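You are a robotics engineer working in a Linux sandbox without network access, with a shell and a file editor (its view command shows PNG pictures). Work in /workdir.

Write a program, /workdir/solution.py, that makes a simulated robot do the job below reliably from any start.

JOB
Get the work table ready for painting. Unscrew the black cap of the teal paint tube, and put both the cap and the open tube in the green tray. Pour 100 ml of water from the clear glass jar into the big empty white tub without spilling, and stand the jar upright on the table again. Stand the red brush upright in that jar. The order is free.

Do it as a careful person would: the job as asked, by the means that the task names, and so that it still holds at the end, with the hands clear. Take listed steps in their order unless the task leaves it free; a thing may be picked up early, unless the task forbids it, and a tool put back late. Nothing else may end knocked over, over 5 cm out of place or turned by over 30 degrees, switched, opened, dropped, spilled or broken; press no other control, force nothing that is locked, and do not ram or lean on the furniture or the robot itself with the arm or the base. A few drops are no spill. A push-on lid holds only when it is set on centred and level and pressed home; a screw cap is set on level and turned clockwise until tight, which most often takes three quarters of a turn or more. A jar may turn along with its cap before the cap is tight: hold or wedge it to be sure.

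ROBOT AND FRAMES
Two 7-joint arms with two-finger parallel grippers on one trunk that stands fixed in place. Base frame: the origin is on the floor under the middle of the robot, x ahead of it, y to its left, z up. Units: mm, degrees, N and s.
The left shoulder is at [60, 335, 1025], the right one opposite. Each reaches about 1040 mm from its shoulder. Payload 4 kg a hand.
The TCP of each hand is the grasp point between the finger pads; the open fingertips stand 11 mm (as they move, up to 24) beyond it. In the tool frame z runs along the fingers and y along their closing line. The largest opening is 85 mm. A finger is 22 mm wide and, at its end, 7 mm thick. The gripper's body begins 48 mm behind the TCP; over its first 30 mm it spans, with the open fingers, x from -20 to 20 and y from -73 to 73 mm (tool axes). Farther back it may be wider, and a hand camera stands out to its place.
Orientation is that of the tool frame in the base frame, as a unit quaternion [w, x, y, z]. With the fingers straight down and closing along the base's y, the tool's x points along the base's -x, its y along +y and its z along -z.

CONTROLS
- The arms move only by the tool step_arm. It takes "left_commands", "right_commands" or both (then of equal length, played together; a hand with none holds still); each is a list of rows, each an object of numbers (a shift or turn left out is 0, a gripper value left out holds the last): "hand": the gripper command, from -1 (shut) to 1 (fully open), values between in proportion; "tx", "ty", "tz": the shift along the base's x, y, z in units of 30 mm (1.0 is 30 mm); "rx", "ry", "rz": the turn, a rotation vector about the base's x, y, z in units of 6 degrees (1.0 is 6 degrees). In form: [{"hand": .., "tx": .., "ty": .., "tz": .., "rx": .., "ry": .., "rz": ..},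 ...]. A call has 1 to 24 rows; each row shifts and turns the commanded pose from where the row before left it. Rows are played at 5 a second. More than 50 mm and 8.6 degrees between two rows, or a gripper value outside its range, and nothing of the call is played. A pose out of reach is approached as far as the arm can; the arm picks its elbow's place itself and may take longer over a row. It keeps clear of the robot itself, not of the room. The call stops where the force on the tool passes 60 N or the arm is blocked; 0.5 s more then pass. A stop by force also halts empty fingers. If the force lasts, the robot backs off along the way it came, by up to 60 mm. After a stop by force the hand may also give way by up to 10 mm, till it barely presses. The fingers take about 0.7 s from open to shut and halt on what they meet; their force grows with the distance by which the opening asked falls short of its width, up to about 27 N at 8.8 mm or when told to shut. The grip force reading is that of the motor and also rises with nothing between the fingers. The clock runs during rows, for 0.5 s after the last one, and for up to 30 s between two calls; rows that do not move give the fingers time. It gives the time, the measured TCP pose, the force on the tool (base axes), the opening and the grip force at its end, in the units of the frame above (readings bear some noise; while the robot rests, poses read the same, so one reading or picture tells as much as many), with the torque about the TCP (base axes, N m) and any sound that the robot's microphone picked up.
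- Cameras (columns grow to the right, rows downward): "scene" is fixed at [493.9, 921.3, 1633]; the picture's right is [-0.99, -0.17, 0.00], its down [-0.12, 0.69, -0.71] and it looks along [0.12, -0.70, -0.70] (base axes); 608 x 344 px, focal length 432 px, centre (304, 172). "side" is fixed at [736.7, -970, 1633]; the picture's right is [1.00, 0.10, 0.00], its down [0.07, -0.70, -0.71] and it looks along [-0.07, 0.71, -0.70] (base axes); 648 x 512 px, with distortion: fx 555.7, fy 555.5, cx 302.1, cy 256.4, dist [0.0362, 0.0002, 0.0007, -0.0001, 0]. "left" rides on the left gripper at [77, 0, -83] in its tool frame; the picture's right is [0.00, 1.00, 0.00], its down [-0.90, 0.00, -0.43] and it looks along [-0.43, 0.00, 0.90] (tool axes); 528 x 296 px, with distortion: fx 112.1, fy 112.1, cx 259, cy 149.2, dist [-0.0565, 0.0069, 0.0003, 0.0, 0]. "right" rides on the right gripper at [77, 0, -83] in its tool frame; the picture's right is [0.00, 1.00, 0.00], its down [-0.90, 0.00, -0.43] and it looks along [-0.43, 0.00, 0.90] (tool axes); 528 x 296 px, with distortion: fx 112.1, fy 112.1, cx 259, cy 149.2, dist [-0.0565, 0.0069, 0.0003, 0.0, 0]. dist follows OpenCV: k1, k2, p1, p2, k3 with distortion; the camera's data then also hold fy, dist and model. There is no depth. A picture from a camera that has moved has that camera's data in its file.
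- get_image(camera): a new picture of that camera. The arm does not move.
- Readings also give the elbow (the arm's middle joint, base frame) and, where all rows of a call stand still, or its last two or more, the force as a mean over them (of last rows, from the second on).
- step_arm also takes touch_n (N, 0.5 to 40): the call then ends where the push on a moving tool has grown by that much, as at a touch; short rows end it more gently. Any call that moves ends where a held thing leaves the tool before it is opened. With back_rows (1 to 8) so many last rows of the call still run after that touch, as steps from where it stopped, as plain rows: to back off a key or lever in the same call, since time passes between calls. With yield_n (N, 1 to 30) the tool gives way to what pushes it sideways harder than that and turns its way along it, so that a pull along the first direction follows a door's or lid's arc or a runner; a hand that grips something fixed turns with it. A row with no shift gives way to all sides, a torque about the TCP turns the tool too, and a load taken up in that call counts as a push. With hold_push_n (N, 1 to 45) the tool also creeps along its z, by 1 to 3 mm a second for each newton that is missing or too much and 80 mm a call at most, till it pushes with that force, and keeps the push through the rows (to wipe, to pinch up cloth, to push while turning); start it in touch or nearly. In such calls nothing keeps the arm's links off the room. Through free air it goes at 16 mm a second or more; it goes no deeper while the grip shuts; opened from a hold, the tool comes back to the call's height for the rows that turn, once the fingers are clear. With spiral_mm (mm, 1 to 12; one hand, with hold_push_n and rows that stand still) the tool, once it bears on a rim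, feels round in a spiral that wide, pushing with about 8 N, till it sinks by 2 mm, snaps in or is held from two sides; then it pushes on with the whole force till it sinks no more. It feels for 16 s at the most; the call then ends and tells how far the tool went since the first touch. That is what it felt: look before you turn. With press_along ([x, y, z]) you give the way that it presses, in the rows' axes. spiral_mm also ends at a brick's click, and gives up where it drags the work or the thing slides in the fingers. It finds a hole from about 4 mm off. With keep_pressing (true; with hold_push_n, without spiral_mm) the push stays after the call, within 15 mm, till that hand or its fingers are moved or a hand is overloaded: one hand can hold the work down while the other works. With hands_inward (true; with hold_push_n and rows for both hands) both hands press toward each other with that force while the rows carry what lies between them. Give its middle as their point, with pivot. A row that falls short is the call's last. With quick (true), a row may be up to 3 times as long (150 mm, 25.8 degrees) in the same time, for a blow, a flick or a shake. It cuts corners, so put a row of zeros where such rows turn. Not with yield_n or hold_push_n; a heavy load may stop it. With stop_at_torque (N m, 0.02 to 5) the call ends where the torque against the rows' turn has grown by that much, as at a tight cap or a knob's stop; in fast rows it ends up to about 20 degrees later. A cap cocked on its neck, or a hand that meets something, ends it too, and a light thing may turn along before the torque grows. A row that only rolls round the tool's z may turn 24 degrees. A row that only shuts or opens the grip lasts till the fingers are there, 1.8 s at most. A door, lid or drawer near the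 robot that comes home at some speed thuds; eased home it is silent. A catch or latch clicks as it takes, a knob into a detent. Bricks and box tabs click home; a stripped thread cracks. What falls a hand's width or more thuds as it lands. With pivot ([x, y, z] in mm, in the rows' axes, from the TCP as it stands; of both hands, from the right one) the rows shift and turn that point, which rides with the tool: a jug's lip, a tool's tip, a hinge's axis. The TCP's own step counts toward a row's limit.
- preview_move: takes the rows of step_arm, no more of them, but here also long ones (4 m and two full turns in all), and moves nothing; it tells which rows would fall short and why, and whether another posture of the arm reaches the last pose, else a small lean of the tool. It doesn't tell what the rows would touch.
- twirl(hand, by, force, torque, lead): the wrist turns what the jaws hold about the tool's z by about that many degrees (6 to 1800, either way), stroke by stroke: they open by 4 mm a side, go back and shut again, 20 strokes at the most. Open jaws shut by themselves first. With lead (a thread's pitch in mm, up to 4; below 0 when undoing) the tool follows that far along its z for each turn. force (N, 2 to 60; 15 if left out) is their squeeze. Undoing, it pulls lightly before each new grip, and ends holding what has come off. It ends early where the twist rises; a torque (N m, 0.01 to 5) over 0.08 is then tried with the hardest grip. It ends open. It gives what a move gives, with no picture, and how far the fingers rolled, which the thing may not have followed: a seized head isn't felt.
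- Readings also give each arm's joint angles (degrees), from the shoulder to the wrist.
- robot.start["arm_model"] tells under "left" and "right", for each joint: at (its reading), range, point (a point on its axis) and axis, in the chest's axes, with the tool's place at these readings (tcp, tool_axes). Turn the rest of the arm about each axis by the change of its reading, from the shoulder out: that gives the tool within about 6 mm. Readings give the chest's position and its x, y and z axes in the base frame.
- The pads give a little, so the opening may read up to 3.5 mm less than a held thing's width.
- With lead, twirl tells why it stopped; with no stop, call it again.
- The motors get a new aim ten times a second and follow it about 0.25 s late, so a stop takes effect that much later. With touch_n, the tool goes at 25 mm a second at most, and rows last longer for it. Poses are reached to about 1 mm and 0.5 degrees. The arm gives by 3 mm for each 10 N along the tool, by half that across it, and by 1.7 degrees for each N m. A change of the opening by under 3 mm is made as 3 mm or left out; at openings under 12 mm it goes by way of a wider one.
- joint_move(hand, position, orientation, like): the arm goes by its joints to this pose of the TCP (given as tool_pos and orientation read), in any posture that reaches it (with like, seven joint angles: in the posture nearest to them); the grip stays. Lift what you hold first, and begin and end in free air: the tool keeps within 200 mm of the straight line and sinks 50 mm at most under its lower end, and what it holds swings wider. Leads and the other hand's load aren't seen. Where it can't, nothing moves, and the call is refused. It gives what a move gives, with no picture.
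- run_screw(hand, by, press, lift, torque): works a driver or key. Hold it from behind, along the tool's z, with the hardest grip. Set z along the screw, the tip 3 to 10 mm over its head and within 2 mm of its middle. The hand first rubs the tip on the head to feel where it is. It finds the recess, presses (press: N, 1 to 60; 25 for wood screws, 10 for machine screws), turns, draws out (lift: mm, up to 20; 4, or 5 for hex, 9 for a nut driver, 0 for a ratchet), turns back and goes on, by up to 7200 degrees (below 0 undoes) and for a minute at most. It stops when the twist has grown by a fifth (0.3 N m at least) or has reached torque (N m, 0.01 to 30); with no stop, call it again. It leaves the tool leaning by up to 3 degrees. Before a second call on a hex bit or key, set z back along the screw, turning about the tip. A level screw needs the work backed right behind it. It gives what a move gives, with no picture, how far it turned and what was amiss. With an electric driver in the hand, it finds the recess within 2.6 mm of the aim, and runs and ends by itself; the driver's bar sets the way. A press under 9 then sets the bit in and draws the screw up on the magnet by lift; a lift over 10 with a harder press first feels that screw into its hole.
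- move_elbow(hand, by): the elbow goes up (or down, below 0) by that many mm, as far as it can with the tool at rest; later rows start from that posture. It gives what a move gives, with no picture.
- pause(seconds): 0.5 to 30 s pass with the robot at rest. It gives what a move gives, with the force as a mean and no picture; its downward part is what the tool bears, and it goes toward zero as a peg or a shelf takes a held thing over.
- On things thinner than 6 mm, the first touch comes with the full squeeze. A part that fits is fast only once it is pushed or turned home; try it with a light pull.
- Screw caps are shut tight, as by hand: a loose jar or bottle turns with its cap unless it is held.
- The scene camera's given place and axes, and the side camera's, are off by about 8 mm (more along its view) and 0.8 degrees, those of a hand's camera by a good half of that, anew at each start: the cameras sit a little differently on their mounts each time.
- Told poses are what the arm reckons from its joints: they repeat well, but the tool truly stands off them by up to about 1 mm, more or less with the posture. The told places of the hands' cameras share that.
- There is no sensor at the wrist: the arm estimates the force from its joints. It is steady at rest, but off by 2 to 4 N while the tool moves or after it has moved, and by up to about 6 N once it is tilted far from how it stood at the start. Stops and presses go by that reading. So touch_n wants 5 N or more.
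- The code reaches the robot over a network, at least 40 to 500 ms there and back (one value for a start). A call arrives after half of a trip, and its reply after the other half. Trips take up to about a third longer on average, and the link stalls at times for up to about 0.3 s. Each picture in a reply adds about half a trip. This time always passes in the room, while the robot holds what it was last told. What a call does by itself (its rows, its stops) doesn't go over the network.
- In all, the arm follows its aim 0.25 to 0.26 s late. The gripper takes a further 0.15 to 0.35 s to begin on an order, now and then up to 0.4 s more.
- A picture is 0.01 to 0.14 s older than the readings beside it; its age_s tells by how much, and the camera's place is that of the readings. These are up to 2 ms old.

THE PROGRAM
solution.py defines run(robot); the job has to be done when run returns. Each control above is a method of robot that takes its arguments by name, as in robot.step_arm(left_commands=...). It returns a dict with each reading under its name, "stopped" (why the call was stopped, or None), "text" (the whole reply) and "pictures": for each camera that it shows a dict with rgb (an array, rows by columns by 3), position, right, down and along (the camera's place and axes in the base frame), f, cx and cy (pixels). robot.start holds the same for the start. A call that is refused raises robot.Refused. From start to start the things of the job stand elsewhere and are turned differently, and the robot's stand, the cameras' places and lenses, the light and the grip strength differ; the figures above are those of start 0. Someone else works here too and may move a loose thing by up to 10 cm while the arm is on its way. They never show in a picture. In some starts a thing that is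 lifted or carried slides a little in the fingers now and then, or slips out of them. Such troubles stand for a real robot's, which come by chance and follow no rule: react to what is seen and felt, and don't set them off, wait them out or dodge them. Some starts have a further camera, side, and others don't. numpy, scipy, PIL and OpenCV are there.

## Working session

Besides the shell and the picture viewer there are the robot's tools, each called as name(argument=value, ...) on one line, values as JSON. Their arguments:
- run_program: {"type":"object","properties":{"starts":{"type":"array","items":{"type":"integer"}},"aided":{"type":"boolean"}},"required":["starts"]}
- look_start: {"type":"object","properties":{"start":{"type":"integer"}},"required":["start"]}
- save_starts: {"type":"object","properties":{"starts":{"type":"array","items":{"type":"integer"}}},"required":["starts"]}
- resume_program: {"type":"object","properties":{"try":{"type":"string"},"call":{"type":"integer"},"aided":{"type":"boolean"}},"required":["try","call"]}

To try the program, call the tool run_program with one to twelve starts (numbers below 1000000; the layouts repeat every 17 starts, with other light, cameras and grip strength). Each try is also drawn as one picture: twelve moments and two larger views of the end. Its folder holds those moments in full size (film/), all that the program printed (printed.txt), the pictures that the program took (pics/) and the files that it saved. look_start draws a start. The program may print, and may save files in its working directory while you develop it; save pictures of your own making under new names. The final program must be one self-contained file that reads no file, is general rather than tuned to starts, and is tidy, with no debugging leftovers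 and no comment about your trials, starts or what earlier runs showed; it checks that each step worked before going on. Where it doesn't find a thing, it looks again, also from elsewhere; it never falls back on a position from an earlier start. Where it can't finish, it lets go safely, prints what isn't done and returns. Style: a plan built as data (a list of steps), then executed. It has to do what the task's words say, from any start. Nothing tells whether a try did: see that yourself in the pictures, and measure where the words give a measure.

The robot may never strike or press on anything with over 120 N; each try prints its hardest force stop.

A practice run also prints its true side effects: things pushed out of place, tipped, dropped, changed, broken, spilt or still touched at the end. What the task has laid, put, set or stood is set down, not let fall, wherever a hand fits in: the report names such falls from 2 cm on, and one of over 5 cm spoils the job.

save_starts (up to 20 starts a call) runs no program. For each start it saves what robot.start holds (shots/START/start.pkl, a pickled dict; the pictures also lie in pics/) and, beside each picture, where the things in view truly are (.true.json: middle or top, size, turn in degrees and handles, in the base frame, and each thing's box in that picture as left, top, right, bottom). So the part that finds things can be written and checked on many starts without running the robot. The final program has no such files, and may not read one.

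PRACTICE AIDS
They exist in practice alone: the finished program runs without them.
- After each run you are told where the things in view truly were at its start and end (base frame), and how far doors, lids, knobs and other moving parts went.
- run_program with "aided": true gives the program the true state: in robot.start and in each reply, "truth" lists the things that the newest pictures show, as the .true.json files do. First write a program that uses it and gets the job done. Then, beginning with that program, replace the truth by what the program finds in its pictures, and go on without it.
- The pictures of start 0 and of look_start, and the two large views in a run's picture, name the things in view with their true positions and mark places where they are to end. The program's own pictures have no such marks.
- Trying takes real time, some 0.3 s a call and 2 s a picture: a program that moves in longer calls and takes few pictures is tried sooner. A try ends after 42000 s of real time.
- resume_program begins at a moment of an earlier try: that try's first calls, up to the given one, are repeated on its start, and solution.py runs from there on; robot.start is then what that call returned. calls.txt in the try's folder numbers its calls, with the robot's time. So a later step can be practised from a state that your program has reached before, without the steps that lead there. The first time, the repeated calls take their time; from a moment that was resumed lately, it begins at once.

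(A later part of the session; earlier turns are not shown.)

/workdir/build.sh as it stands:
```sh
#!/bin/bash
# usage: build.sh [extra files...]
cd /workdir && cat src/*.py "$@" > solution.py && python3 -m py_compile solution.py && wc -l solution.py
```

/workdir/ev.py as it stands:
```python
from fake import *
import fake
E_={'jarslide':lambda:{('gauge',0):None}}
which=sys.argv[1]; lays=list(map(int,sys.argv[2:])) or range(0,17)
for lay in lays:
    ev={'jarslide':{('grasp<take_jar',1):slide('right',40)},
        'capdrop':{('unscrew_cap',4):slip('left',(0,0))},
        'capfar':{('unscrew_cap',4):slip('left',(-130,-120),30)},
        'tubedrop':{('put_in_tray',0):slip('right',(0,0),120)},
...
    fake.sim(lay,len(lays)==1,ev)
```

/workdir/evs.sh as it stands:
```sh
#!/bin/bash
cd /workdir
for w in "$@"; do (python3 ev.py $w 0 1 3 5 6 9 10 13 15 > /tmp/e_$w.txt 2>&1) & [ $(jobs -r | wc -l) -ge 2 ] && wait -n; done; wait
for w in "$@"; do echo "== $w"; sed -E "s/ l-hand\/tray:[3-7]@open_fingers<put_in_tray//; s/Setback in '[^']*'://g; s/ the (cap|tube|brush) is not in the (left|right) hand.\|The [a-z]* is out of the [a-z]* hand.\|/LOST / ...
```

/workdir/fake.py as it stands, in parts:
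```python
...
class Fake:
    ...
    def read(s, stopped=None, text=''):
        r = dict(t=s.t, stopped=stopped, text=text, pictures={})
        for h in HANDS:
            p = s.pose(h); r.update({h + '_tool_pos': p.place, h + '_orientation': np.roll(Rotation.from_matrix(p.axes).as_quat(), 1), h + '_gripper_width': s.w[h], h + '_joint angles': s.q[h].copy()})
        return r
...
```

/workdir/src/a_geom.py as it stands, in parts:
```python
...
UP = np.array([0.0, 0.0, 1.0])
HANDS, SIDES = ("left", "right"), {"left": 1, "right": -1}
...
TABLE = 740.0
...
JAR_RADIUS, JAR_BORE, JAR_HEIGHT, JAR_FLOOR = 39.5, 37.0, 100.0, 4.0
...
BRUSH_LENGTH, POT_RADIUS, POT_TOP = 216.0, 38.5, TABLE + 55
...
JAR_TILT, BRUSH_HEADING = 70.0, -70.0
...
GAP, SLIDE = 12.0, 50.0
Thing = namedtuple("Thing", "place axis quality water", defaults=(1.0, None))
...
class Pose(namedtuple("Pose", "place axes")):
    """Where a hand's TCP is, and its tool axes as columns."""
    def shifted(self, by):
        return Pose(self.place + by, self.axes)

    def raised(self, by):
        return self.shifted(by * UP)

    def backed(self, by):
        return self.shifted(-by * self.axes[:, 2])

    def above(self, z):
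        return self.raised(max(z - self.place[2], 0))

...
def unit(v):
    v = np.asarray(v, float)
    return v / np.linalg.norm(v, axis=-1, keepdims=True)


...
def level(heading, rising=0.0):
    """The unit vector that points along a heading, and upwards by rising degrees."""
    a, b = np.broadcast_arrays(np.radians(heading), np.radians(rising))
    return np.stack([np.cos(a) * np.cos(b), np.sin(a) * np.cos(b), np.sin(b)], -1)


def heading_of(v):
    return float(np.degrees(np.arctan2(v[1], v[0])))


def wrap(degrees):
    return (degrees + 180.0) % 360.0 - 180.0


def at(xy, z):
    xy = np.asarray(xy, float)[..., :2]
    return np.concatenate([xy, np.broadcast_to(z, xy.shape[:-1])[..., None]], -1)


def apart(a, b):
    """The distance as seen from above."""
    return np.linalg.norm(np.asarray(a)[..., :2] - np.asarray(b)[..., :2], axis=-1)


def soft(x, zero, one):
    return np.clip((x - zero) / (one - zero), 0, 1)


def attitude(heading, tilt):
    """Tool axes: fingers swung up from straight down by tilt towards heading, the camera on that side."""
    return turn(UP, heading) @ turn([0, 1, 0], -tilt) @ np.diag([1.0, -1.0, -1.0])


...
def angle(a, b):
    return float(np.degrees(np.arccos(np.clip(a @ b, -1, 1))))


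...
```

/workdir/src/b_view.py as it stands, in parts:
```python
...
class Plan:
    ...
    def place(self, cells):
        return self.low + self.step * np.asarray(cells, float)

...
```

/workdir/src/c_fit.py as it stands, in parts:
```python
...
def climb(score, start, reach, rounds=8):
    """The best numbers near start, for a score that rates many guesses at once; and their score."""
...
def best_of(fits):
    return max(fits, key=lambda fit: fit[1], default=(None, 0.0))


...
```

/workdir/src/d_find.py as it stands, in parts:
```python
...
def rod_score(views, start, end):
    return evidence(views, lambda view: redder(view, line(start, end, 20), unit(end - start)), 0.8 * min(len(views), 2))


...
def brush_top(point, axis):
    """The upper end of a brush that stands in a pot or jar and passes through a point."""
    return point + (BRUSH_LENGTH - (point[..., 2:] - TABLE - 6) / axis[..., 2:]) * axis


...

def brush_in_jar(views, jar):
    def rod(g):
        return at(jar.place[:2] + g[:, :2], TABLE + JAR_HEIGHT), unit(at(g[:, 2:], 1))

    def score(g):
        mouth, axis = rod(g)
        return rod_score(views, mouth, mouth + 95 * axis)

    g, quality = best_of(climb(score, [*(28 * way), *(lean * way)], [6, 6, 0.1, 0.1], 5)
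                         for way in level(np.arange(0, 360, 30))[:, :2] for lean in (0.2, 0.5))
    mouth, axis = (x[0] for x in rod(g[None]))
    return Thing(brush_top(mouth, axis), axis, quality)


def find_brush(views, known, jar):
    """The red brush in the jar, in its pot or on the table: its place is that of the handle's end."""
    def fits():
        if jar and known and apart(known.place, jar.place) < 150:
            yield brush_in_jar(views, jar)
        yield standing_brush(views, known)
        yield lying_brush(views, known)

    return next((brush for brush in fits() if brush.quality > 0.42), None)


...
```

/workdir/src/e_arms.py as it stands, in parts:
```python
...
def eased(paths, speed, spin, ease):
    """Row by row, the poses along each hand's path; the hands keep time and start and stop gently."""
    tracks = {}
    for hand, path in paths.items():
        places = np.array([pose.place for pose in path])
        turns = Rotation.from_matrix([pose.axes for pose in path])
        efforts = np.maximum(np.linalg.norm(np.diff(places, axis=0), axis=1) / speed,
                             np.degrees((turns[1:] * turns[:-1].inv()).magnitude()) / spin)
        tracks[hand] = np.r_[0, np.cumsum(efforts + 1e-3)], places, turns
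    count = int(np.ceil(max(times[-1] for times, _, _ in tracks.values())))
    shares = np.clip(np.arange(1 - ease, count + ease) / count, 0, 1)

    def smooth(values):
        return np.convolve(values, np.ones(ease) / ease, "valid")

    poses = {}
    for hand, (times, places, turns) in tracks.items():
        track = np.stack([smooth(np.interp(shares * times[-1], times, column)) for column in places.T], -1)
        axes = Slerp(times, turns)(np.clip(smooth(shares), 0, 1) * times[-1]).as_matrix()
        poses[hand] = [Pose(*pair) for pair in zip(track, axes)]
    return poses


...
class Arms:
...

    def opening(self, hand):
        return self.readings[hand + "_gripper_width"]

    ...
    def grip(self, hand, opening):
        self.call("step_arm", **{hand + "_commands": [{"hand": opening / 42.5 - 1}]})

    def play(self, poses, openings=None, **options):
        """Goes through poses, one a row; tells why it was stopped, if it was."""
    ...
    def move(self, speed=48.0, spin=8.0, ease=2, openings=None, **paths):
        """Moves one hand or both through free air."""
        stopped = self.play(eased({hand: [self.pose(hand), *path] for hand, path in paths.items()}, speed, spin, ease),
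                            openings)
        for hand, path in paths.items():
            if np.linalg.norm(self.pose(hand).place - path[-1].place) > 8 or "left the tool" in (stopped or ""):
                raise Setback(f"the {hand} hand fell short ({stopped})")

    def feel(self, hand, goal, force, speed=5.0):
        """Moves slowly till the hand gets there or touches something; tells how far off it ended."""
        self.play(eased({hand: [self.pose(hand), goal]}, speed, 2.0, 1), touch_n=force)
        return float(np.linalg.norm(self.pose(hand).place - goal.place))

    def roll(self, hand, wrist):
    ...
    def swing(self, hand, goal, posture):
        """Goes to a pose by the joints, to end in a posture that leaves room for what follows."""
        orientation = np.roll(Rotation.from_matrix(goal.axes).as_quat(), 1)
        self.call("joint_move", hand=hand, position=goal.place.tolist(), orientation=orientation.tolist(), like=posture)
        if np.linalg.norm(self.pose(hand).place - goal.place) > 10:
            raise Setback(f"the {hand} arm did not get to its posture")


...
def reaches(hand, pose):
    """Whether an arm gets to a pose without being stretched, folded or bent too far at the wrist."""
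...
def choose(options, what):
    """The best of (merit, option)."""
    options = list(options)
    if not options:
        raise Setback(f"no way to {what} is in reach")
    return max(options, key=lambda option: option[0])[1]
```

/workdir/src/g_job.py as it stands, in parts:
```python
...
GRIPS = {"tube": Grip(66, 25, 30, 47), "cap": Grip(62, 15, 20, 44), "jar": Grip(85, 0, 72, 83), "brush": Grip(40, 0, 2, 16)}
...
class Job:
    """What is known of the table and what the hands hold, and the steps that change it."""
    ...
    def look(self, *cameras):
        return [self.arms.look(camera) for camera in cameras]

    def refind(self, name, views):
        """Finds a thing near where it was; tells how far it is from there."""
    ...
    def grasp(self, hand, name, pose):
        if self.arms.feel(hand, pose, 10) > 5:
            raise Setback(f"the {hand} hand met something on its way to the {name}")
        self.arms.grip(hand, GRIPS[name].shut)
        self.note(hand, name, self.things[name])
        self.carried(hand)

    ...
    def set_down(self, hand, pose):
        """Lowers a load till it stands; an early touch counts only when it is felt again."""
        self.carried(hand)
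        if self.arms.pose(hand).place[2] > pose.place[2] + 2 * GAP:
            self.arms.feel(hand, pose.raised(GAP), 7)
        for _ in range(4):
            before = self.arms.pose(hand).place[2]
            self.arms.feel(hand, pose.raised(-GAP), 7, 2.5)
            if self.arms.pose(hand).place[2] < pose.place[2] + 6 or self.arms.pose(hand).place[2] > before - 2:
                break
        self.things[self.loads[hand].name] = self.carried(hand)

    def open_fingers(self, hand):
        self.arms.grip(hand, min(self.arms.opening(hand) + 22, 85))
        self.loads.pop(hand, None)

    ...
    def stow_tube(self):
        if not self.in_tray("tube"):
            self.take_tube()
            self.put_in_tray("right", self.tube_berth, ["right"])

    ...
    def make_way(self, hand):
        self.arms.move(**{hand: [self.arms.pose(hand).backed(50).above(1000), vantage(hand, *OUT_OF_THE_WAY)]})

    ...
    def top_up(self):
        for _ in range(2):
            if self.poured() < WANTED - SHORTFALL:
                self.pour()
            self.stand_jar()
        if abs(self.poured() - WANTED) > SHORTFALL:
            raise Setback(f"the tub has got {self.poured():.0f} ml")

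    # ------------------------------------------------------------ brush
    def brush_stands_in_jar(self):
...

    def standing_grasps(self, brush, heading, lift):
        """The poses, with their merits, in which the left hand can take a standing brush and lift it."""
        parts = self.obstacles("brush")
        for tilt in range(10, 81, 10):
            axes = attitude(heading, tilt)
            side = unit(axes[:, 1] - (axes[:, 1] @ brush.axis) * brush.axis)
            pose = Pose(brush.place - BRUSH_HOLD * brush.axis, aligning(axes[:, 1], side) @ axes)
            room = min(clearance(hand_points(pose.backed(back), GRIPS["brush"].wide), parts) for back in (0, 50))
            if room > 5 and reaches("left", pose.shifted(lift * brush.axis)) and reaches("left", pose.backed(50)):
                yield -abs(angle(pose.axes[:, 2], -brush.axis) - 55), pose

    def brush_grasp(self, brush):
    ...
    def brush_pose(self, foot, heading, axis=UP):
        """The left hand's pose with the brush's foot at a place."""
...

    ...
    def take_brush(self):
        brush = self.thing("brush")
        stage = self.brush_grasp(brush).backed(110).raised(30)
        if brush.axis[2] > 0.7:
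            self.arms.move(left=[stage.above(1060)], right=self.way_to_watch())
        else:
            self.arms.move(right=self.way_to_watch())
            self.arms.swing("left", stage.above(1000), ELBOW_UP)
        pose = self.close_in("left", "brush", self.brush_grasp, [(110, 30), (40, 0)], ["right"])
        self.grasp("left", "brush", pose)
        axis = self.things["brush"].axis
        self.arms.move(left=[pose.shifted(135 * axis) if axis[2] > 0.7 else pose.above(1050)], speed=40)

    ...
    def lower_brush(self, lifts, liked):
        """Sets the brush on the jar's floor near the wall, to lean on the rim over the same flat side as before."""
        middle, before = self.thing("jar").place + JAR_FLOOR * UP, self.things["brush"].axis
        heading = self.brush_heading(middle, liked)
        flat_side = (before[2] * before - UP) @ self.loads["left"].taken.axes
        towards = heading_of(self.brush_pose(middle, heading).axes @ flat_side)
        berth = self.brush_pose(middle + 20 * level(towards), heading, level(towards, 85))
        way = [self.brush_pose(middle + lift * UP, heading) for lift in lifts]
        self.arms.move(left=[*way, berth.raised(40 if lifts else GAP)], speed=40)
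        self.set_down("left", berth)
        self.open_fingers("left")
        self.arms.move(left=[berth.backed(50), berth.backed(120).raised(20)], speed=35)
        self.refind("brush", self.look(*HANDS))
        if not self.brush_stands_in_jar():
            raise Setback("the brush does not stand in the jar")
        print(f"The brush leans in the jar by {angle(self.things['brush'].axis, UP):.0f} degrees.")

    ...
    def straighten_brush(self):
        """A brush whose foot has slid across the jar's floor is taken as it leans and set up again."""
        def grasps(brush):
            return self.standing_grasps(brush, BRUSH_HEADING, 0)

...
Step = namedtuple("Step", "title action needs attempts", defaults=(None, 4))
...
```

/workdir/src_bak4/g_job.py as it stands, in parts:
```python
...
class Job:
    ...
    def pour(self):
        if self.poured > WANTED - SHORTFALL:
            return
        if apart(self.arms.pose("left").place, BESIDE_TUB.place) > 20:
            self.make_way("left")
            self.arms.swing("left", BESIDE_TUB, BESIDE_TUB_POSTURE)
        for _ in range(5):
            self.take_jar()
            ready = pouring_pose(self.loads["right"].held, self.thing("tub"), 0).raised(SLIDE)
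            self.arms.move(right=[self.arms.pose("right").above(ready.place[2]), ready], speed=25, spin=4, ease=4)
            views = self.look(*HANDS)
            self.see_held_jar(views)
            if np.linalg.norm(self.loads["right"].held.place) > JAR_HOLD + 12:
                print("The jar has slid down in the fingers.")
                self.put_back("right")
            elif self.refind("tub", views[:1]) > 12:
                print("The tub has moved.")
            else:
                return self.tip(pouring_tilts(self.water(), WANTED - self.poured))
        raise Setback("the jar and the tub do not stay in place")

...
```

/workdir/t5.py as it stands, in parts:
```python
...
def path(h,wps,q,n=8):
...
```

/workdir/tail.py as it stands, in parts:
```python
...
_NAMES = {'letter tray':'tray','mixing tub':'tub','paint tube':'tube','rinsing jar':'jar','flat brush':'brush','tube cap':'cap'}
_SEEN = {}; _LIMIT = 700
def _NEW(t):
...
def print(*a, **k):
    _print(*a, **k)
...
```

View /workdir/v/e37.png

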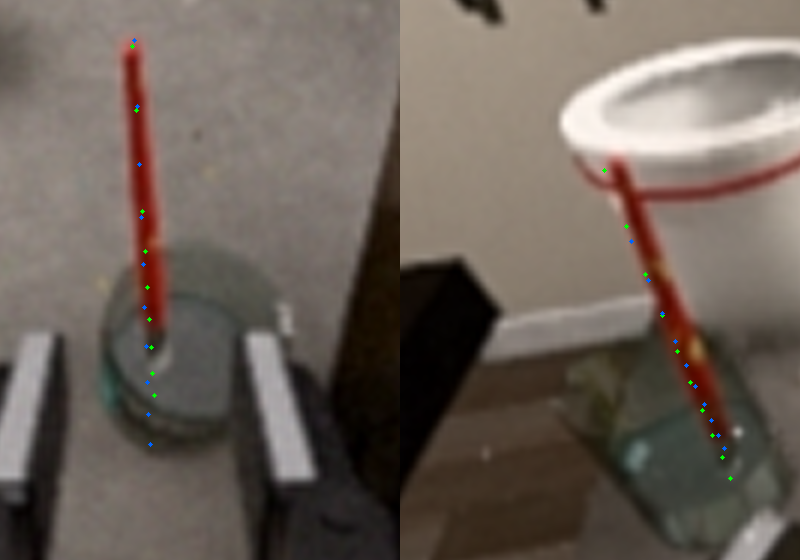

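```bash
cd /workdir && cat > ed10.py <<'EOF'
import re
def sub(f,a,b):
    s=open(f).read(); assert s.count(a)==1,(f,a,s.count(a)); open(f,'w').write(s.replace(a,b))
s=open('src/d_find.py').read()
a=s[s.index("def brush_in_jar"):s.index("def find_brush")]
sub('src/d_find.py',a,'''def brush_in_jar(views, jar):
    """The brush whose foot is on the jar's floor, by its handle and by where that ends."""
    def rod(g):
        axis = unit(at(g[:, 2:], 1))
        return brush_top(at(jar.place[:2] + g[:, :2], TABLE + JAR_HEIGHT), axis), axis

    def score(g):
        top, axis = rod(g)
        ending = rod_score(views, top - 24 * axis, top - 2 * axis) - rod_score(views, top + 2 * axis, top + 24 * axis)
        astray = soft(apart(top - BRUSH_LENGTH * axis, jar.place), JAR_BORE, 2 * JAR_BORE)
        return (rod_score(views, top - 130 * axis, top) + 0.5 * ending) / 1.5 - astray

    g, _ = best_of(climb(score, [*(28 * way), *(lean * way)], [6, 6, 0.1, 0.1], 5)
                   for way in level(np.arange(0, 360, 30))[:, :2] for lean in (0.15, 0.55))
    g, quality = climb(score, g, [2, 2, 0.04, 0.04], 5)
    return Thing(*(x[0] for x in rod(g[None])), quality)


''')
sub('src/g_job.py','''        self.refind("brush", self.look(*HANDS))
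        if not self.brush_stands_in_jar():
''','''        views = self.look(*HANDS)
        self.arms.move(left=[self.arms.pose("left").shifted([np.copysign(110, 555 - middle[0]), 0, 0])])
        self.refind("brush", views + self.look("left"))
        if not self.brush_stands_in_jar():
''')
sub('src/g_job.py','''            if room > 5 and reaches("left", pose.shifted(lift * brush.axis)) and reaches("left", pose.backed(50)):
                yield -abs(angle(pose.axes[:, 2], -brush.axis) - 55), pose
''','''            slant = angle(pose.axes[:, 2], -brush.axis)
            if room > 5 and slant > 30 and reaches("left", pose.shifted(lift * brush.axis)) and reaches("left", pose.backed(50)):
                yield -abs(slant - 55), pose
''')
s=open('src/g_job.py').read()
a=s[s.index("        def grasps(brush):"):s.index("            self.grasp(\"left\", \"brush\", pose)\n            self.arms.move(left=[pose.raised(GAP)])")]
sub('src/g_job.py',a,'''        for _ in range(2):
            grasps = list(self.standing_grasps(self.things["brush"], BRUSH_HEADING, 0))
            if angle(self.things["brush"].axis, UP) < 24 or not grasps:
                return
            pose = choose(grasps, "take the brush")
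            self.arms.move(left=[pose.backed(50).above(1000), pose.backed(50)], openings={"left": GRIPS["brush"].wide})
''')
sub('src/g_job.py','self.arms.feel(hand, pose.raised(-GAP), 7, 2.5)','self.arms.feel(hand, pose.raised(-1.5 * GAP), 7, 2.5)')
sub('src/e_arms.py','''        for hand, path in paths.items():
            if np.linalg.norm(self.pose(hand).place - path[-1].place) > 8 or "left the tool" in (stopped or ""):
''','''        for hand, path in paths.items():
            if self.way_to(hand, path[-1]) > 8 and not stopped:
                stopped = self.play(eased({hand: [self.pose(hand), path[-1]]}, speed, spin, ease))
            if self.way_to(hand, path[-1]) > 8 or "left the tool" in (stopped or ""):
''')
sub('src/e_arms.py','''        return float(np.linalg.norm(self.pose(hand).place - goal.place))
''','''        return self.way_to(hand, goal)
''')
sub('src/e_arms.py','''        if np.linalg.norm(self.pose(hand).place - goal.place) > 10:
''','''        if self.way_to(hand, goal) > 10:
''')
sub('src/e_arms.py','''    def opening(self, hand):
''','''    def way_to(self, hand, goal):
        return float(np.linalg.norm(self.pose(hand).place - goal.place))

    def opening(self, hand):
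''')
EOF
python3 ed10.py && ./build.sh && python3 fake.py 2>&1 | sed 's/l-hand.tray:[0-9]@open_fingers<put_in_tray//' | cut -c1-200 | tail -17; ./evs.sh slump brushdrop; grep -n "slump" -A8 ev.py | head -40
```

```text
1588 solution.py
L0 t176 wet49 The brush leans in the jar by 5 degrees.|The job is done.  
L1 t173 wet48 The brush leans in the jar by 5 degrees.|The job is done.  
L2 t173 wet47 The brush leans in the jar by 5 degrees.|The job is done.  
L3 t176 wet48 The brush leans in the jar by 5 degrees.|The job is done.   l/jump:8@lower_brush<stand_brush
L4 t173 wet47 The brush leans in the jar by 5 degrees.|The job is done.  
L5 t175 wet48 The brush leans in the jar by 5 degrees.|The job is done.  
L6 t172 wet48 The brush leans in the jar by 5 degrees.|The job is done.  
L7 t176 wet48 The brush leans in the jar by 5 degrees.|The job is done.  
L8 t174 wet48 The brush leans in the jar by 5 degrees.|The job is done.  
L9 t175 wet48 The brush leans in the jar by 5 degrees.|The job is done.   l/jump:1@lower_brush<stand_brush
L10 t173 wet47 The brush leans in the jar by 5 degrees.|The job is done.  l/jump:3@lower_brush<stand_brush
L11 t174 wet48 The brush leans in the jar by 5 degrees.|The job is done.   l/jump:7@lower_brush<stand_brush
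L12 t174 wet47 The brush leans in the jar by 5 degrees.|The job is done.  l/jump:6@lower_brush<stand_brush
L13 t177 wet49 The brush leans in the jar by 5 degrees.|The job is done.  
L14 t174 wet47 The brush leans in the jar by 5 degrees.|The job is done.  
L15 t176 wet48 The brush leans in the jar by 5 degrees.|The job is done.   l/jump:3@lower_brush<stand_brush
L16 t175 wet48 The brush leans in the jar by 5 degrees.|The job is done.  
== slump
L0 t193 wet66 The brush leans in the jar by 34 degrees.|The brush leans in the jar by 5 degrees.|The job is done. 
L1 t190 wet65 The brush leans in the jar by 34 degrees.|The brush leans in the jar by 5 degrees.|The job is done. 
L3 t193 wet65 The brush leans in the jar by 34 degrees.|The brush leans in the jar by 5 degrees.|The job is done.  l/jump:8@lower_brush<stand_brush
L5 t192 wet65 The brush leans in the jar by 34 degrees.|The brush leans in the jar by 5 degrees.|The job is done.  
L6 t189 wet65 The brush leans in the jar by 34 degrees.|The brush leans in the jar by 5 degrees.|The job is done. 
L9 t192 wet65 The brush leans in the jar by 34 degrees.|The brush leans in the jar by 5 degrees.|The job is done.  l/jump:1@lower_brush<stand_brush
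L10 t190 wet64 The brush leans in the jar by 34 degrees.|The brush leans in the jar by 5 degrees.|The job is done.  l/jump:3@lower_brush<stand_brush
L13 t194 wet66 The brush leans in the jar by 34 degrees.|The brush leans in the jar by 5 degrees.|The job is done.  
L15 t193 wet65 The brush leans in the jar by 34 degrees.|The brush leans in the jar by 5 degrees.|The job is done.  l/jump:3@lower_brush<stand_brush
== brushdrop
L0 t259 wet131 LOST  no way to take the brush is in reach.| no way to take the brush is in reach.|Setback in 'stand the brush in  
L1 t269 wet143 LOST  the left hand fell short (None).| the left hand fell short (None).|The job is done. ['left out of reach 16 in lower_brush<stand_brush q[  -4.   58.    9.  145.   52. -107.   14.]', 'left out of reach 8 in lower_brush<stand_brush q[  -4.   58.    9.  145.   52. -106.   14.]'] l/l
L3 t240 wet112 LOST The brush leans in the jar by 5 degrees.|The job is done.  l-hand/pots:-35@take_brush<stand_brush brush/pots:-24@take_brush<stand_brush brush/tub:4@see_held_brush<stand_brush
L5 t231 wet104 LOST The brush leans in the jar by 5 degrees.|The job is done.  l-hand/jar:-17@grasp<take_brush brush/pots:-24@grasp<take_brush
L6 t262 wet138 LOST  the left hand fell short (None).|The job is done. ['left out of reach 5 in lower_brush<stand_brush q[ 57.  38.   1. 145. -60. -76.  -4.]', 'left out of reach 15 in lower_brush<stand_brush q[ 59.  38.  -1. 145. -63. -78.  -5.]'] l-hand/jar:6@take_brush<stand_brush l/limit:5@open_
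L9 t232 wet105 LOST The brush leans in the jar by 5 degrees.|The job is done. 
L10 t235 wet109 LOST The brush leans in the jar by 5 degrees.|The job is done.  l-hand/pots:6@grasp<take_brush l-hand/jar:-12@grasp<take_brush
L13 t259 wet130 LOST  no way to take the brush is in reach.| no way to take the brush is in reach.|Setback in 'stand the brush in   
L15 t276 wet147 LOST  joint_move was refused: no posture.| joint_move was refused: no posture.|Setback in 'stand the brush in the  
12:        'brushdrop':{('see_held_brush',0):slip('left',(40,-60),lay*47)},'brushdrop2':{('take_brush<stand_brush',1):slip('left',(-20,-110),lay*47+100)},'slump':{('open_fingers<lower_brush',0):slump},'none':{}}[which]
13-    fake.sim(lay,len(lays)==1,ev)
```

```bash
cd /workdir && cat exp1.py; cat fk.py; cat dry.py; sed -n 1,12p ev.py | cut -c1-260
```

```text
def _regrasp(job):
    pose = job.close_in("left", "brush", lambda b: choose(job.standing_grasps(b, BRUSH_HEADING, 0), "take"), [(50, 0)], ["right"])
    job.grasp("left", "brush", pose); job.arms.move(left=[pose.raised(GAP)])
def _slump(job):
    job.arms.call("pause", seconds=4); job.refind("brush", job.look(*HANDS))
    if angle(job.things["brush"].axis, UP) > 24: return
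    _regrasp(job)
    h = -70 + (int(job.arms.robot.start["left_tool_pos"][0] * 10) % 5 - 2) * 15
    p = job.brush_pose(job.things["jar"].place + 10 * UP - 18 * level(h), -70, 0)
    ax = level(h, 90 - 26); p = pose_for(job.loads["left"].held, job.things["jar"].place + 10 * UP - 18 * level(h) + BRUSH_LENGTH * ax, ax, p.axes)
    job.arms.move(left=[p.raised(10), p], speed=20); job.open_fingers("left"); job.arms.move(left=[p.backed(50), p.backed(100)])
    job.refind("brush", job.look(*HANDS))
def _away(job):
    job.arms.call("pause", seconds=3); job.refind("brush", job.look(*HANDS))
    _regrasp(job); p = job.arms.pose("left").shifted(140 * job.things["brush"].axis)
    job.arms.move(left=[p, Pose(np.array([600., 380., 1120.]), attitude(-25, 48))])
def _dump(job):
    job.arms.move(right=[job.arms.pose("right").above(1000)])
    job.arms.swing("right", job.jar_grasp(job.thing("jar")).backed(110).raised(170), JAR_POSTURE)
    pose = job.close_in("right", "jar", job.jar_grasp, [(90, 50), (GAUGE_BACK, 0)])
    for back, up in ((80, 0), (62, -6), (45, 0), (30, 0), (15, 0), (0, 0)):
        job.arms.move(right=[pose.backed(back).raised(up)], speed=15); _gaugeview(job)
    job.grasp("right", "jar", pose); _gaugeview(job)
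    p = job.arms.pose("right").raised(170); p = Pose(np.array([540., -10., p.place[2]]), attitude(50, 70))
    job.arms.move(right=[job.arms.pose("right").raised(110), p], speed=25, spin=4, ease=4); _gaugeview(job)
    s = 1 if job.arms.posture("right")[6] < 0 else -1
    job.arms.play({"right": [Pose(p.place, p.axes @ turn(UP, s * min(k * 22, 143))) for k in range(14)]})
def _gaugeview(job): job.look("right")
_keep = (Job.survey, Job.pour, Job.stand_jar, Job.stand_brush)
_st = PLAN[-1]
PLAN = [s._replace(attempts=2) for s in PLAN if s.action in _keep] + [Step("slump", _slump, None, 1), _st, Step("away", _away, None, 1), Step("dump", _dump, None, 1)]
import sys, fake
fake._log=lambda *a:None
for f in sys.argv[1].split(','): exec(open(f).read(), fake.__dict__)
fake.Fake.start=None
for lay in map(int,sys.argv[2:]): fake.sim(lay,len(sys.argv)==3)
def _tip(self, track): _log('DRY pour', np.round(track))
Job.tip = _tip
PLAN = [s for s in PLAN if s.action is not Job.top_up]
from fake import *
import fake
E_={'jarslide':lambda:{('gauge',0):None}}
which=sys.argv[1]; lays=list(map(int,sys.argv[2:])) or range(0,17)
for lay in lays:
    ev={'jarslide':{('grasp<take_jar',1):slide('right',40)},
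        'capdrop':{('unscrew_cap',4):slip('left',(0,0))},
        'capfar':{('unscrew_cap',4):slip('left',(-130,-120),30)},
        'tubedrop':{('put_in_tray',0):slip('right',(0,0),120)},
        'tubedrop2':{('pick_up<take_tube',0):slip('right',(-20,-20),lay*47)},
        'brushslide':{('grasp<take_brush',1):slide('left',25)},
        'brushdrop':{('see_held_brush',0):slip('left',(40,-60),lay*47)},'brushdrop2':{('take_brush<stand_brush',1):slip('left',(-20,-110),lay*47+100)},'slump':{('open_fingers<lower_brush',0):slump},'none':{}}[which]
```

```bash
cd /workdir && cat > exp3.py <<'EOF'
def _rng(job):
    if not hasattr(job, 'rng'): job.rng = np.random.default_rng(int(abs(sum(job.arms.robot.start["left_tool_pos"])) * 10))
    return job.rng
def _shift(job):
    r = _rng(job)
    for name, d in zip(r.permutation(["tube", "tray", "tub", "jar", "brush"])[:2], (90, 45)):
        t = job.things[name]; by = d * level(r.uniform(0, 360)); job.things[name] = t._replace(place=t.place + by)
        print("EXP shift", name, by.round())
def _drop(job):
    k = _rng(job).integers(4); hand = "left" if k < 3 else "right"
    if k == 1: job.arms.move(left=[job.arms.pose("left").shifted([0, 60, 0])])
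    if k == 2: job.stow_tube(); job.make_way("right"); job.arms.move(left=[Pose(np.array([560., -120., 930.]), attitude(-40, 30))])
    print("EXP drop", k, job.loads[hand].name)
    job.arms.grip(hand, 70); job.arms.grip(hand, GRIPS[job.loads[hand].name].shut)
def _slump(job):
    if angle(job.things["brush"].axis, UP) > 24: return
    pose = choose(job.standing_grasps(job.things["brush"], BRUSH_HEADING, 0), "take")
    job.arms.move(left=[pose.backed(50).above(1000), pose.backed(50)], openings={"left": 40})
    job.grasp("left", "brush", pose); job.arms.move(left=[pose.raised(GAP)])
    h = heading_of(job.things["brush"].axis) + _rng(job).choice([0, 180, 180, 90, -90]); print("EXP slump towards", round(wrap(h)))
    foot = job.things["jar"].place + 8 * UP - 22 * level(h); p = job.brush_pose(foot, -70, level(h, 82))
    job.arms.move(left=[p.raised(10), p], speed=20); job.open_fingers("left"); job.arms.move(left=[p.backed(50), p.backed(120).raised(20)], speed=35)
    views = job.look(*HANDS)
    job.arms.move(left=[job.arms.pose("left").shifted([np.copysign(110, 555 - foot[0]), 0, 0])])
    job.refind("brush", views + job.look("left")); print("EXP lean", round(angle(job.things["brush"].axis, UP)))
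PLAN = [PLAN[0], Step("shift", _shift, None, 1), PLAN[1], Step("drop", _drop, Job.unscrew_cap, 1), *PLAN[2:-1], Step("slump", _slump, Job.stand_brush, 1), PLAN[-1]]
EOF
python3 fk.py dry.py,exp3.py 0 3 2>&1 | cut -c1-500; sed -i 's/_LIMIT = 700/_LIMIT = 480/' tail.py; ./build.sh tail.py dry.py exp3.py
```

```text
L0 t230 wet0 EXP shift tray [-41. -80.   0.]|EXP shift tube [  2. -45.   0.]|The tube has moved.|EXP drop 1 cap|The tray has moved.|Setback in 'put the cap in the tray': the cap is not in the left hand.|The cap is out of the left hand.|The jar has given 0 ml.|The brush leans in the jar by 5 degrees.|EXP slump to  r-hand/jar:2@grasp<pick_up
L3 t190 wet0 EXP shift tube [  7. -90.   0.]|EXP shift tub [40. 21.  0.]|The tube has moved.|EXP drop 3 tube|The tub has moved.|The jar has given 0 ml.|The brush leans in the jar by 5 degrees.|EXP slump towards 160|EXP lean 8|The job is done.  l-hand/tray:6@open_fingers<put_in_tray l/jump:8@lower_brush<stand_brush
1678 solution.py
```

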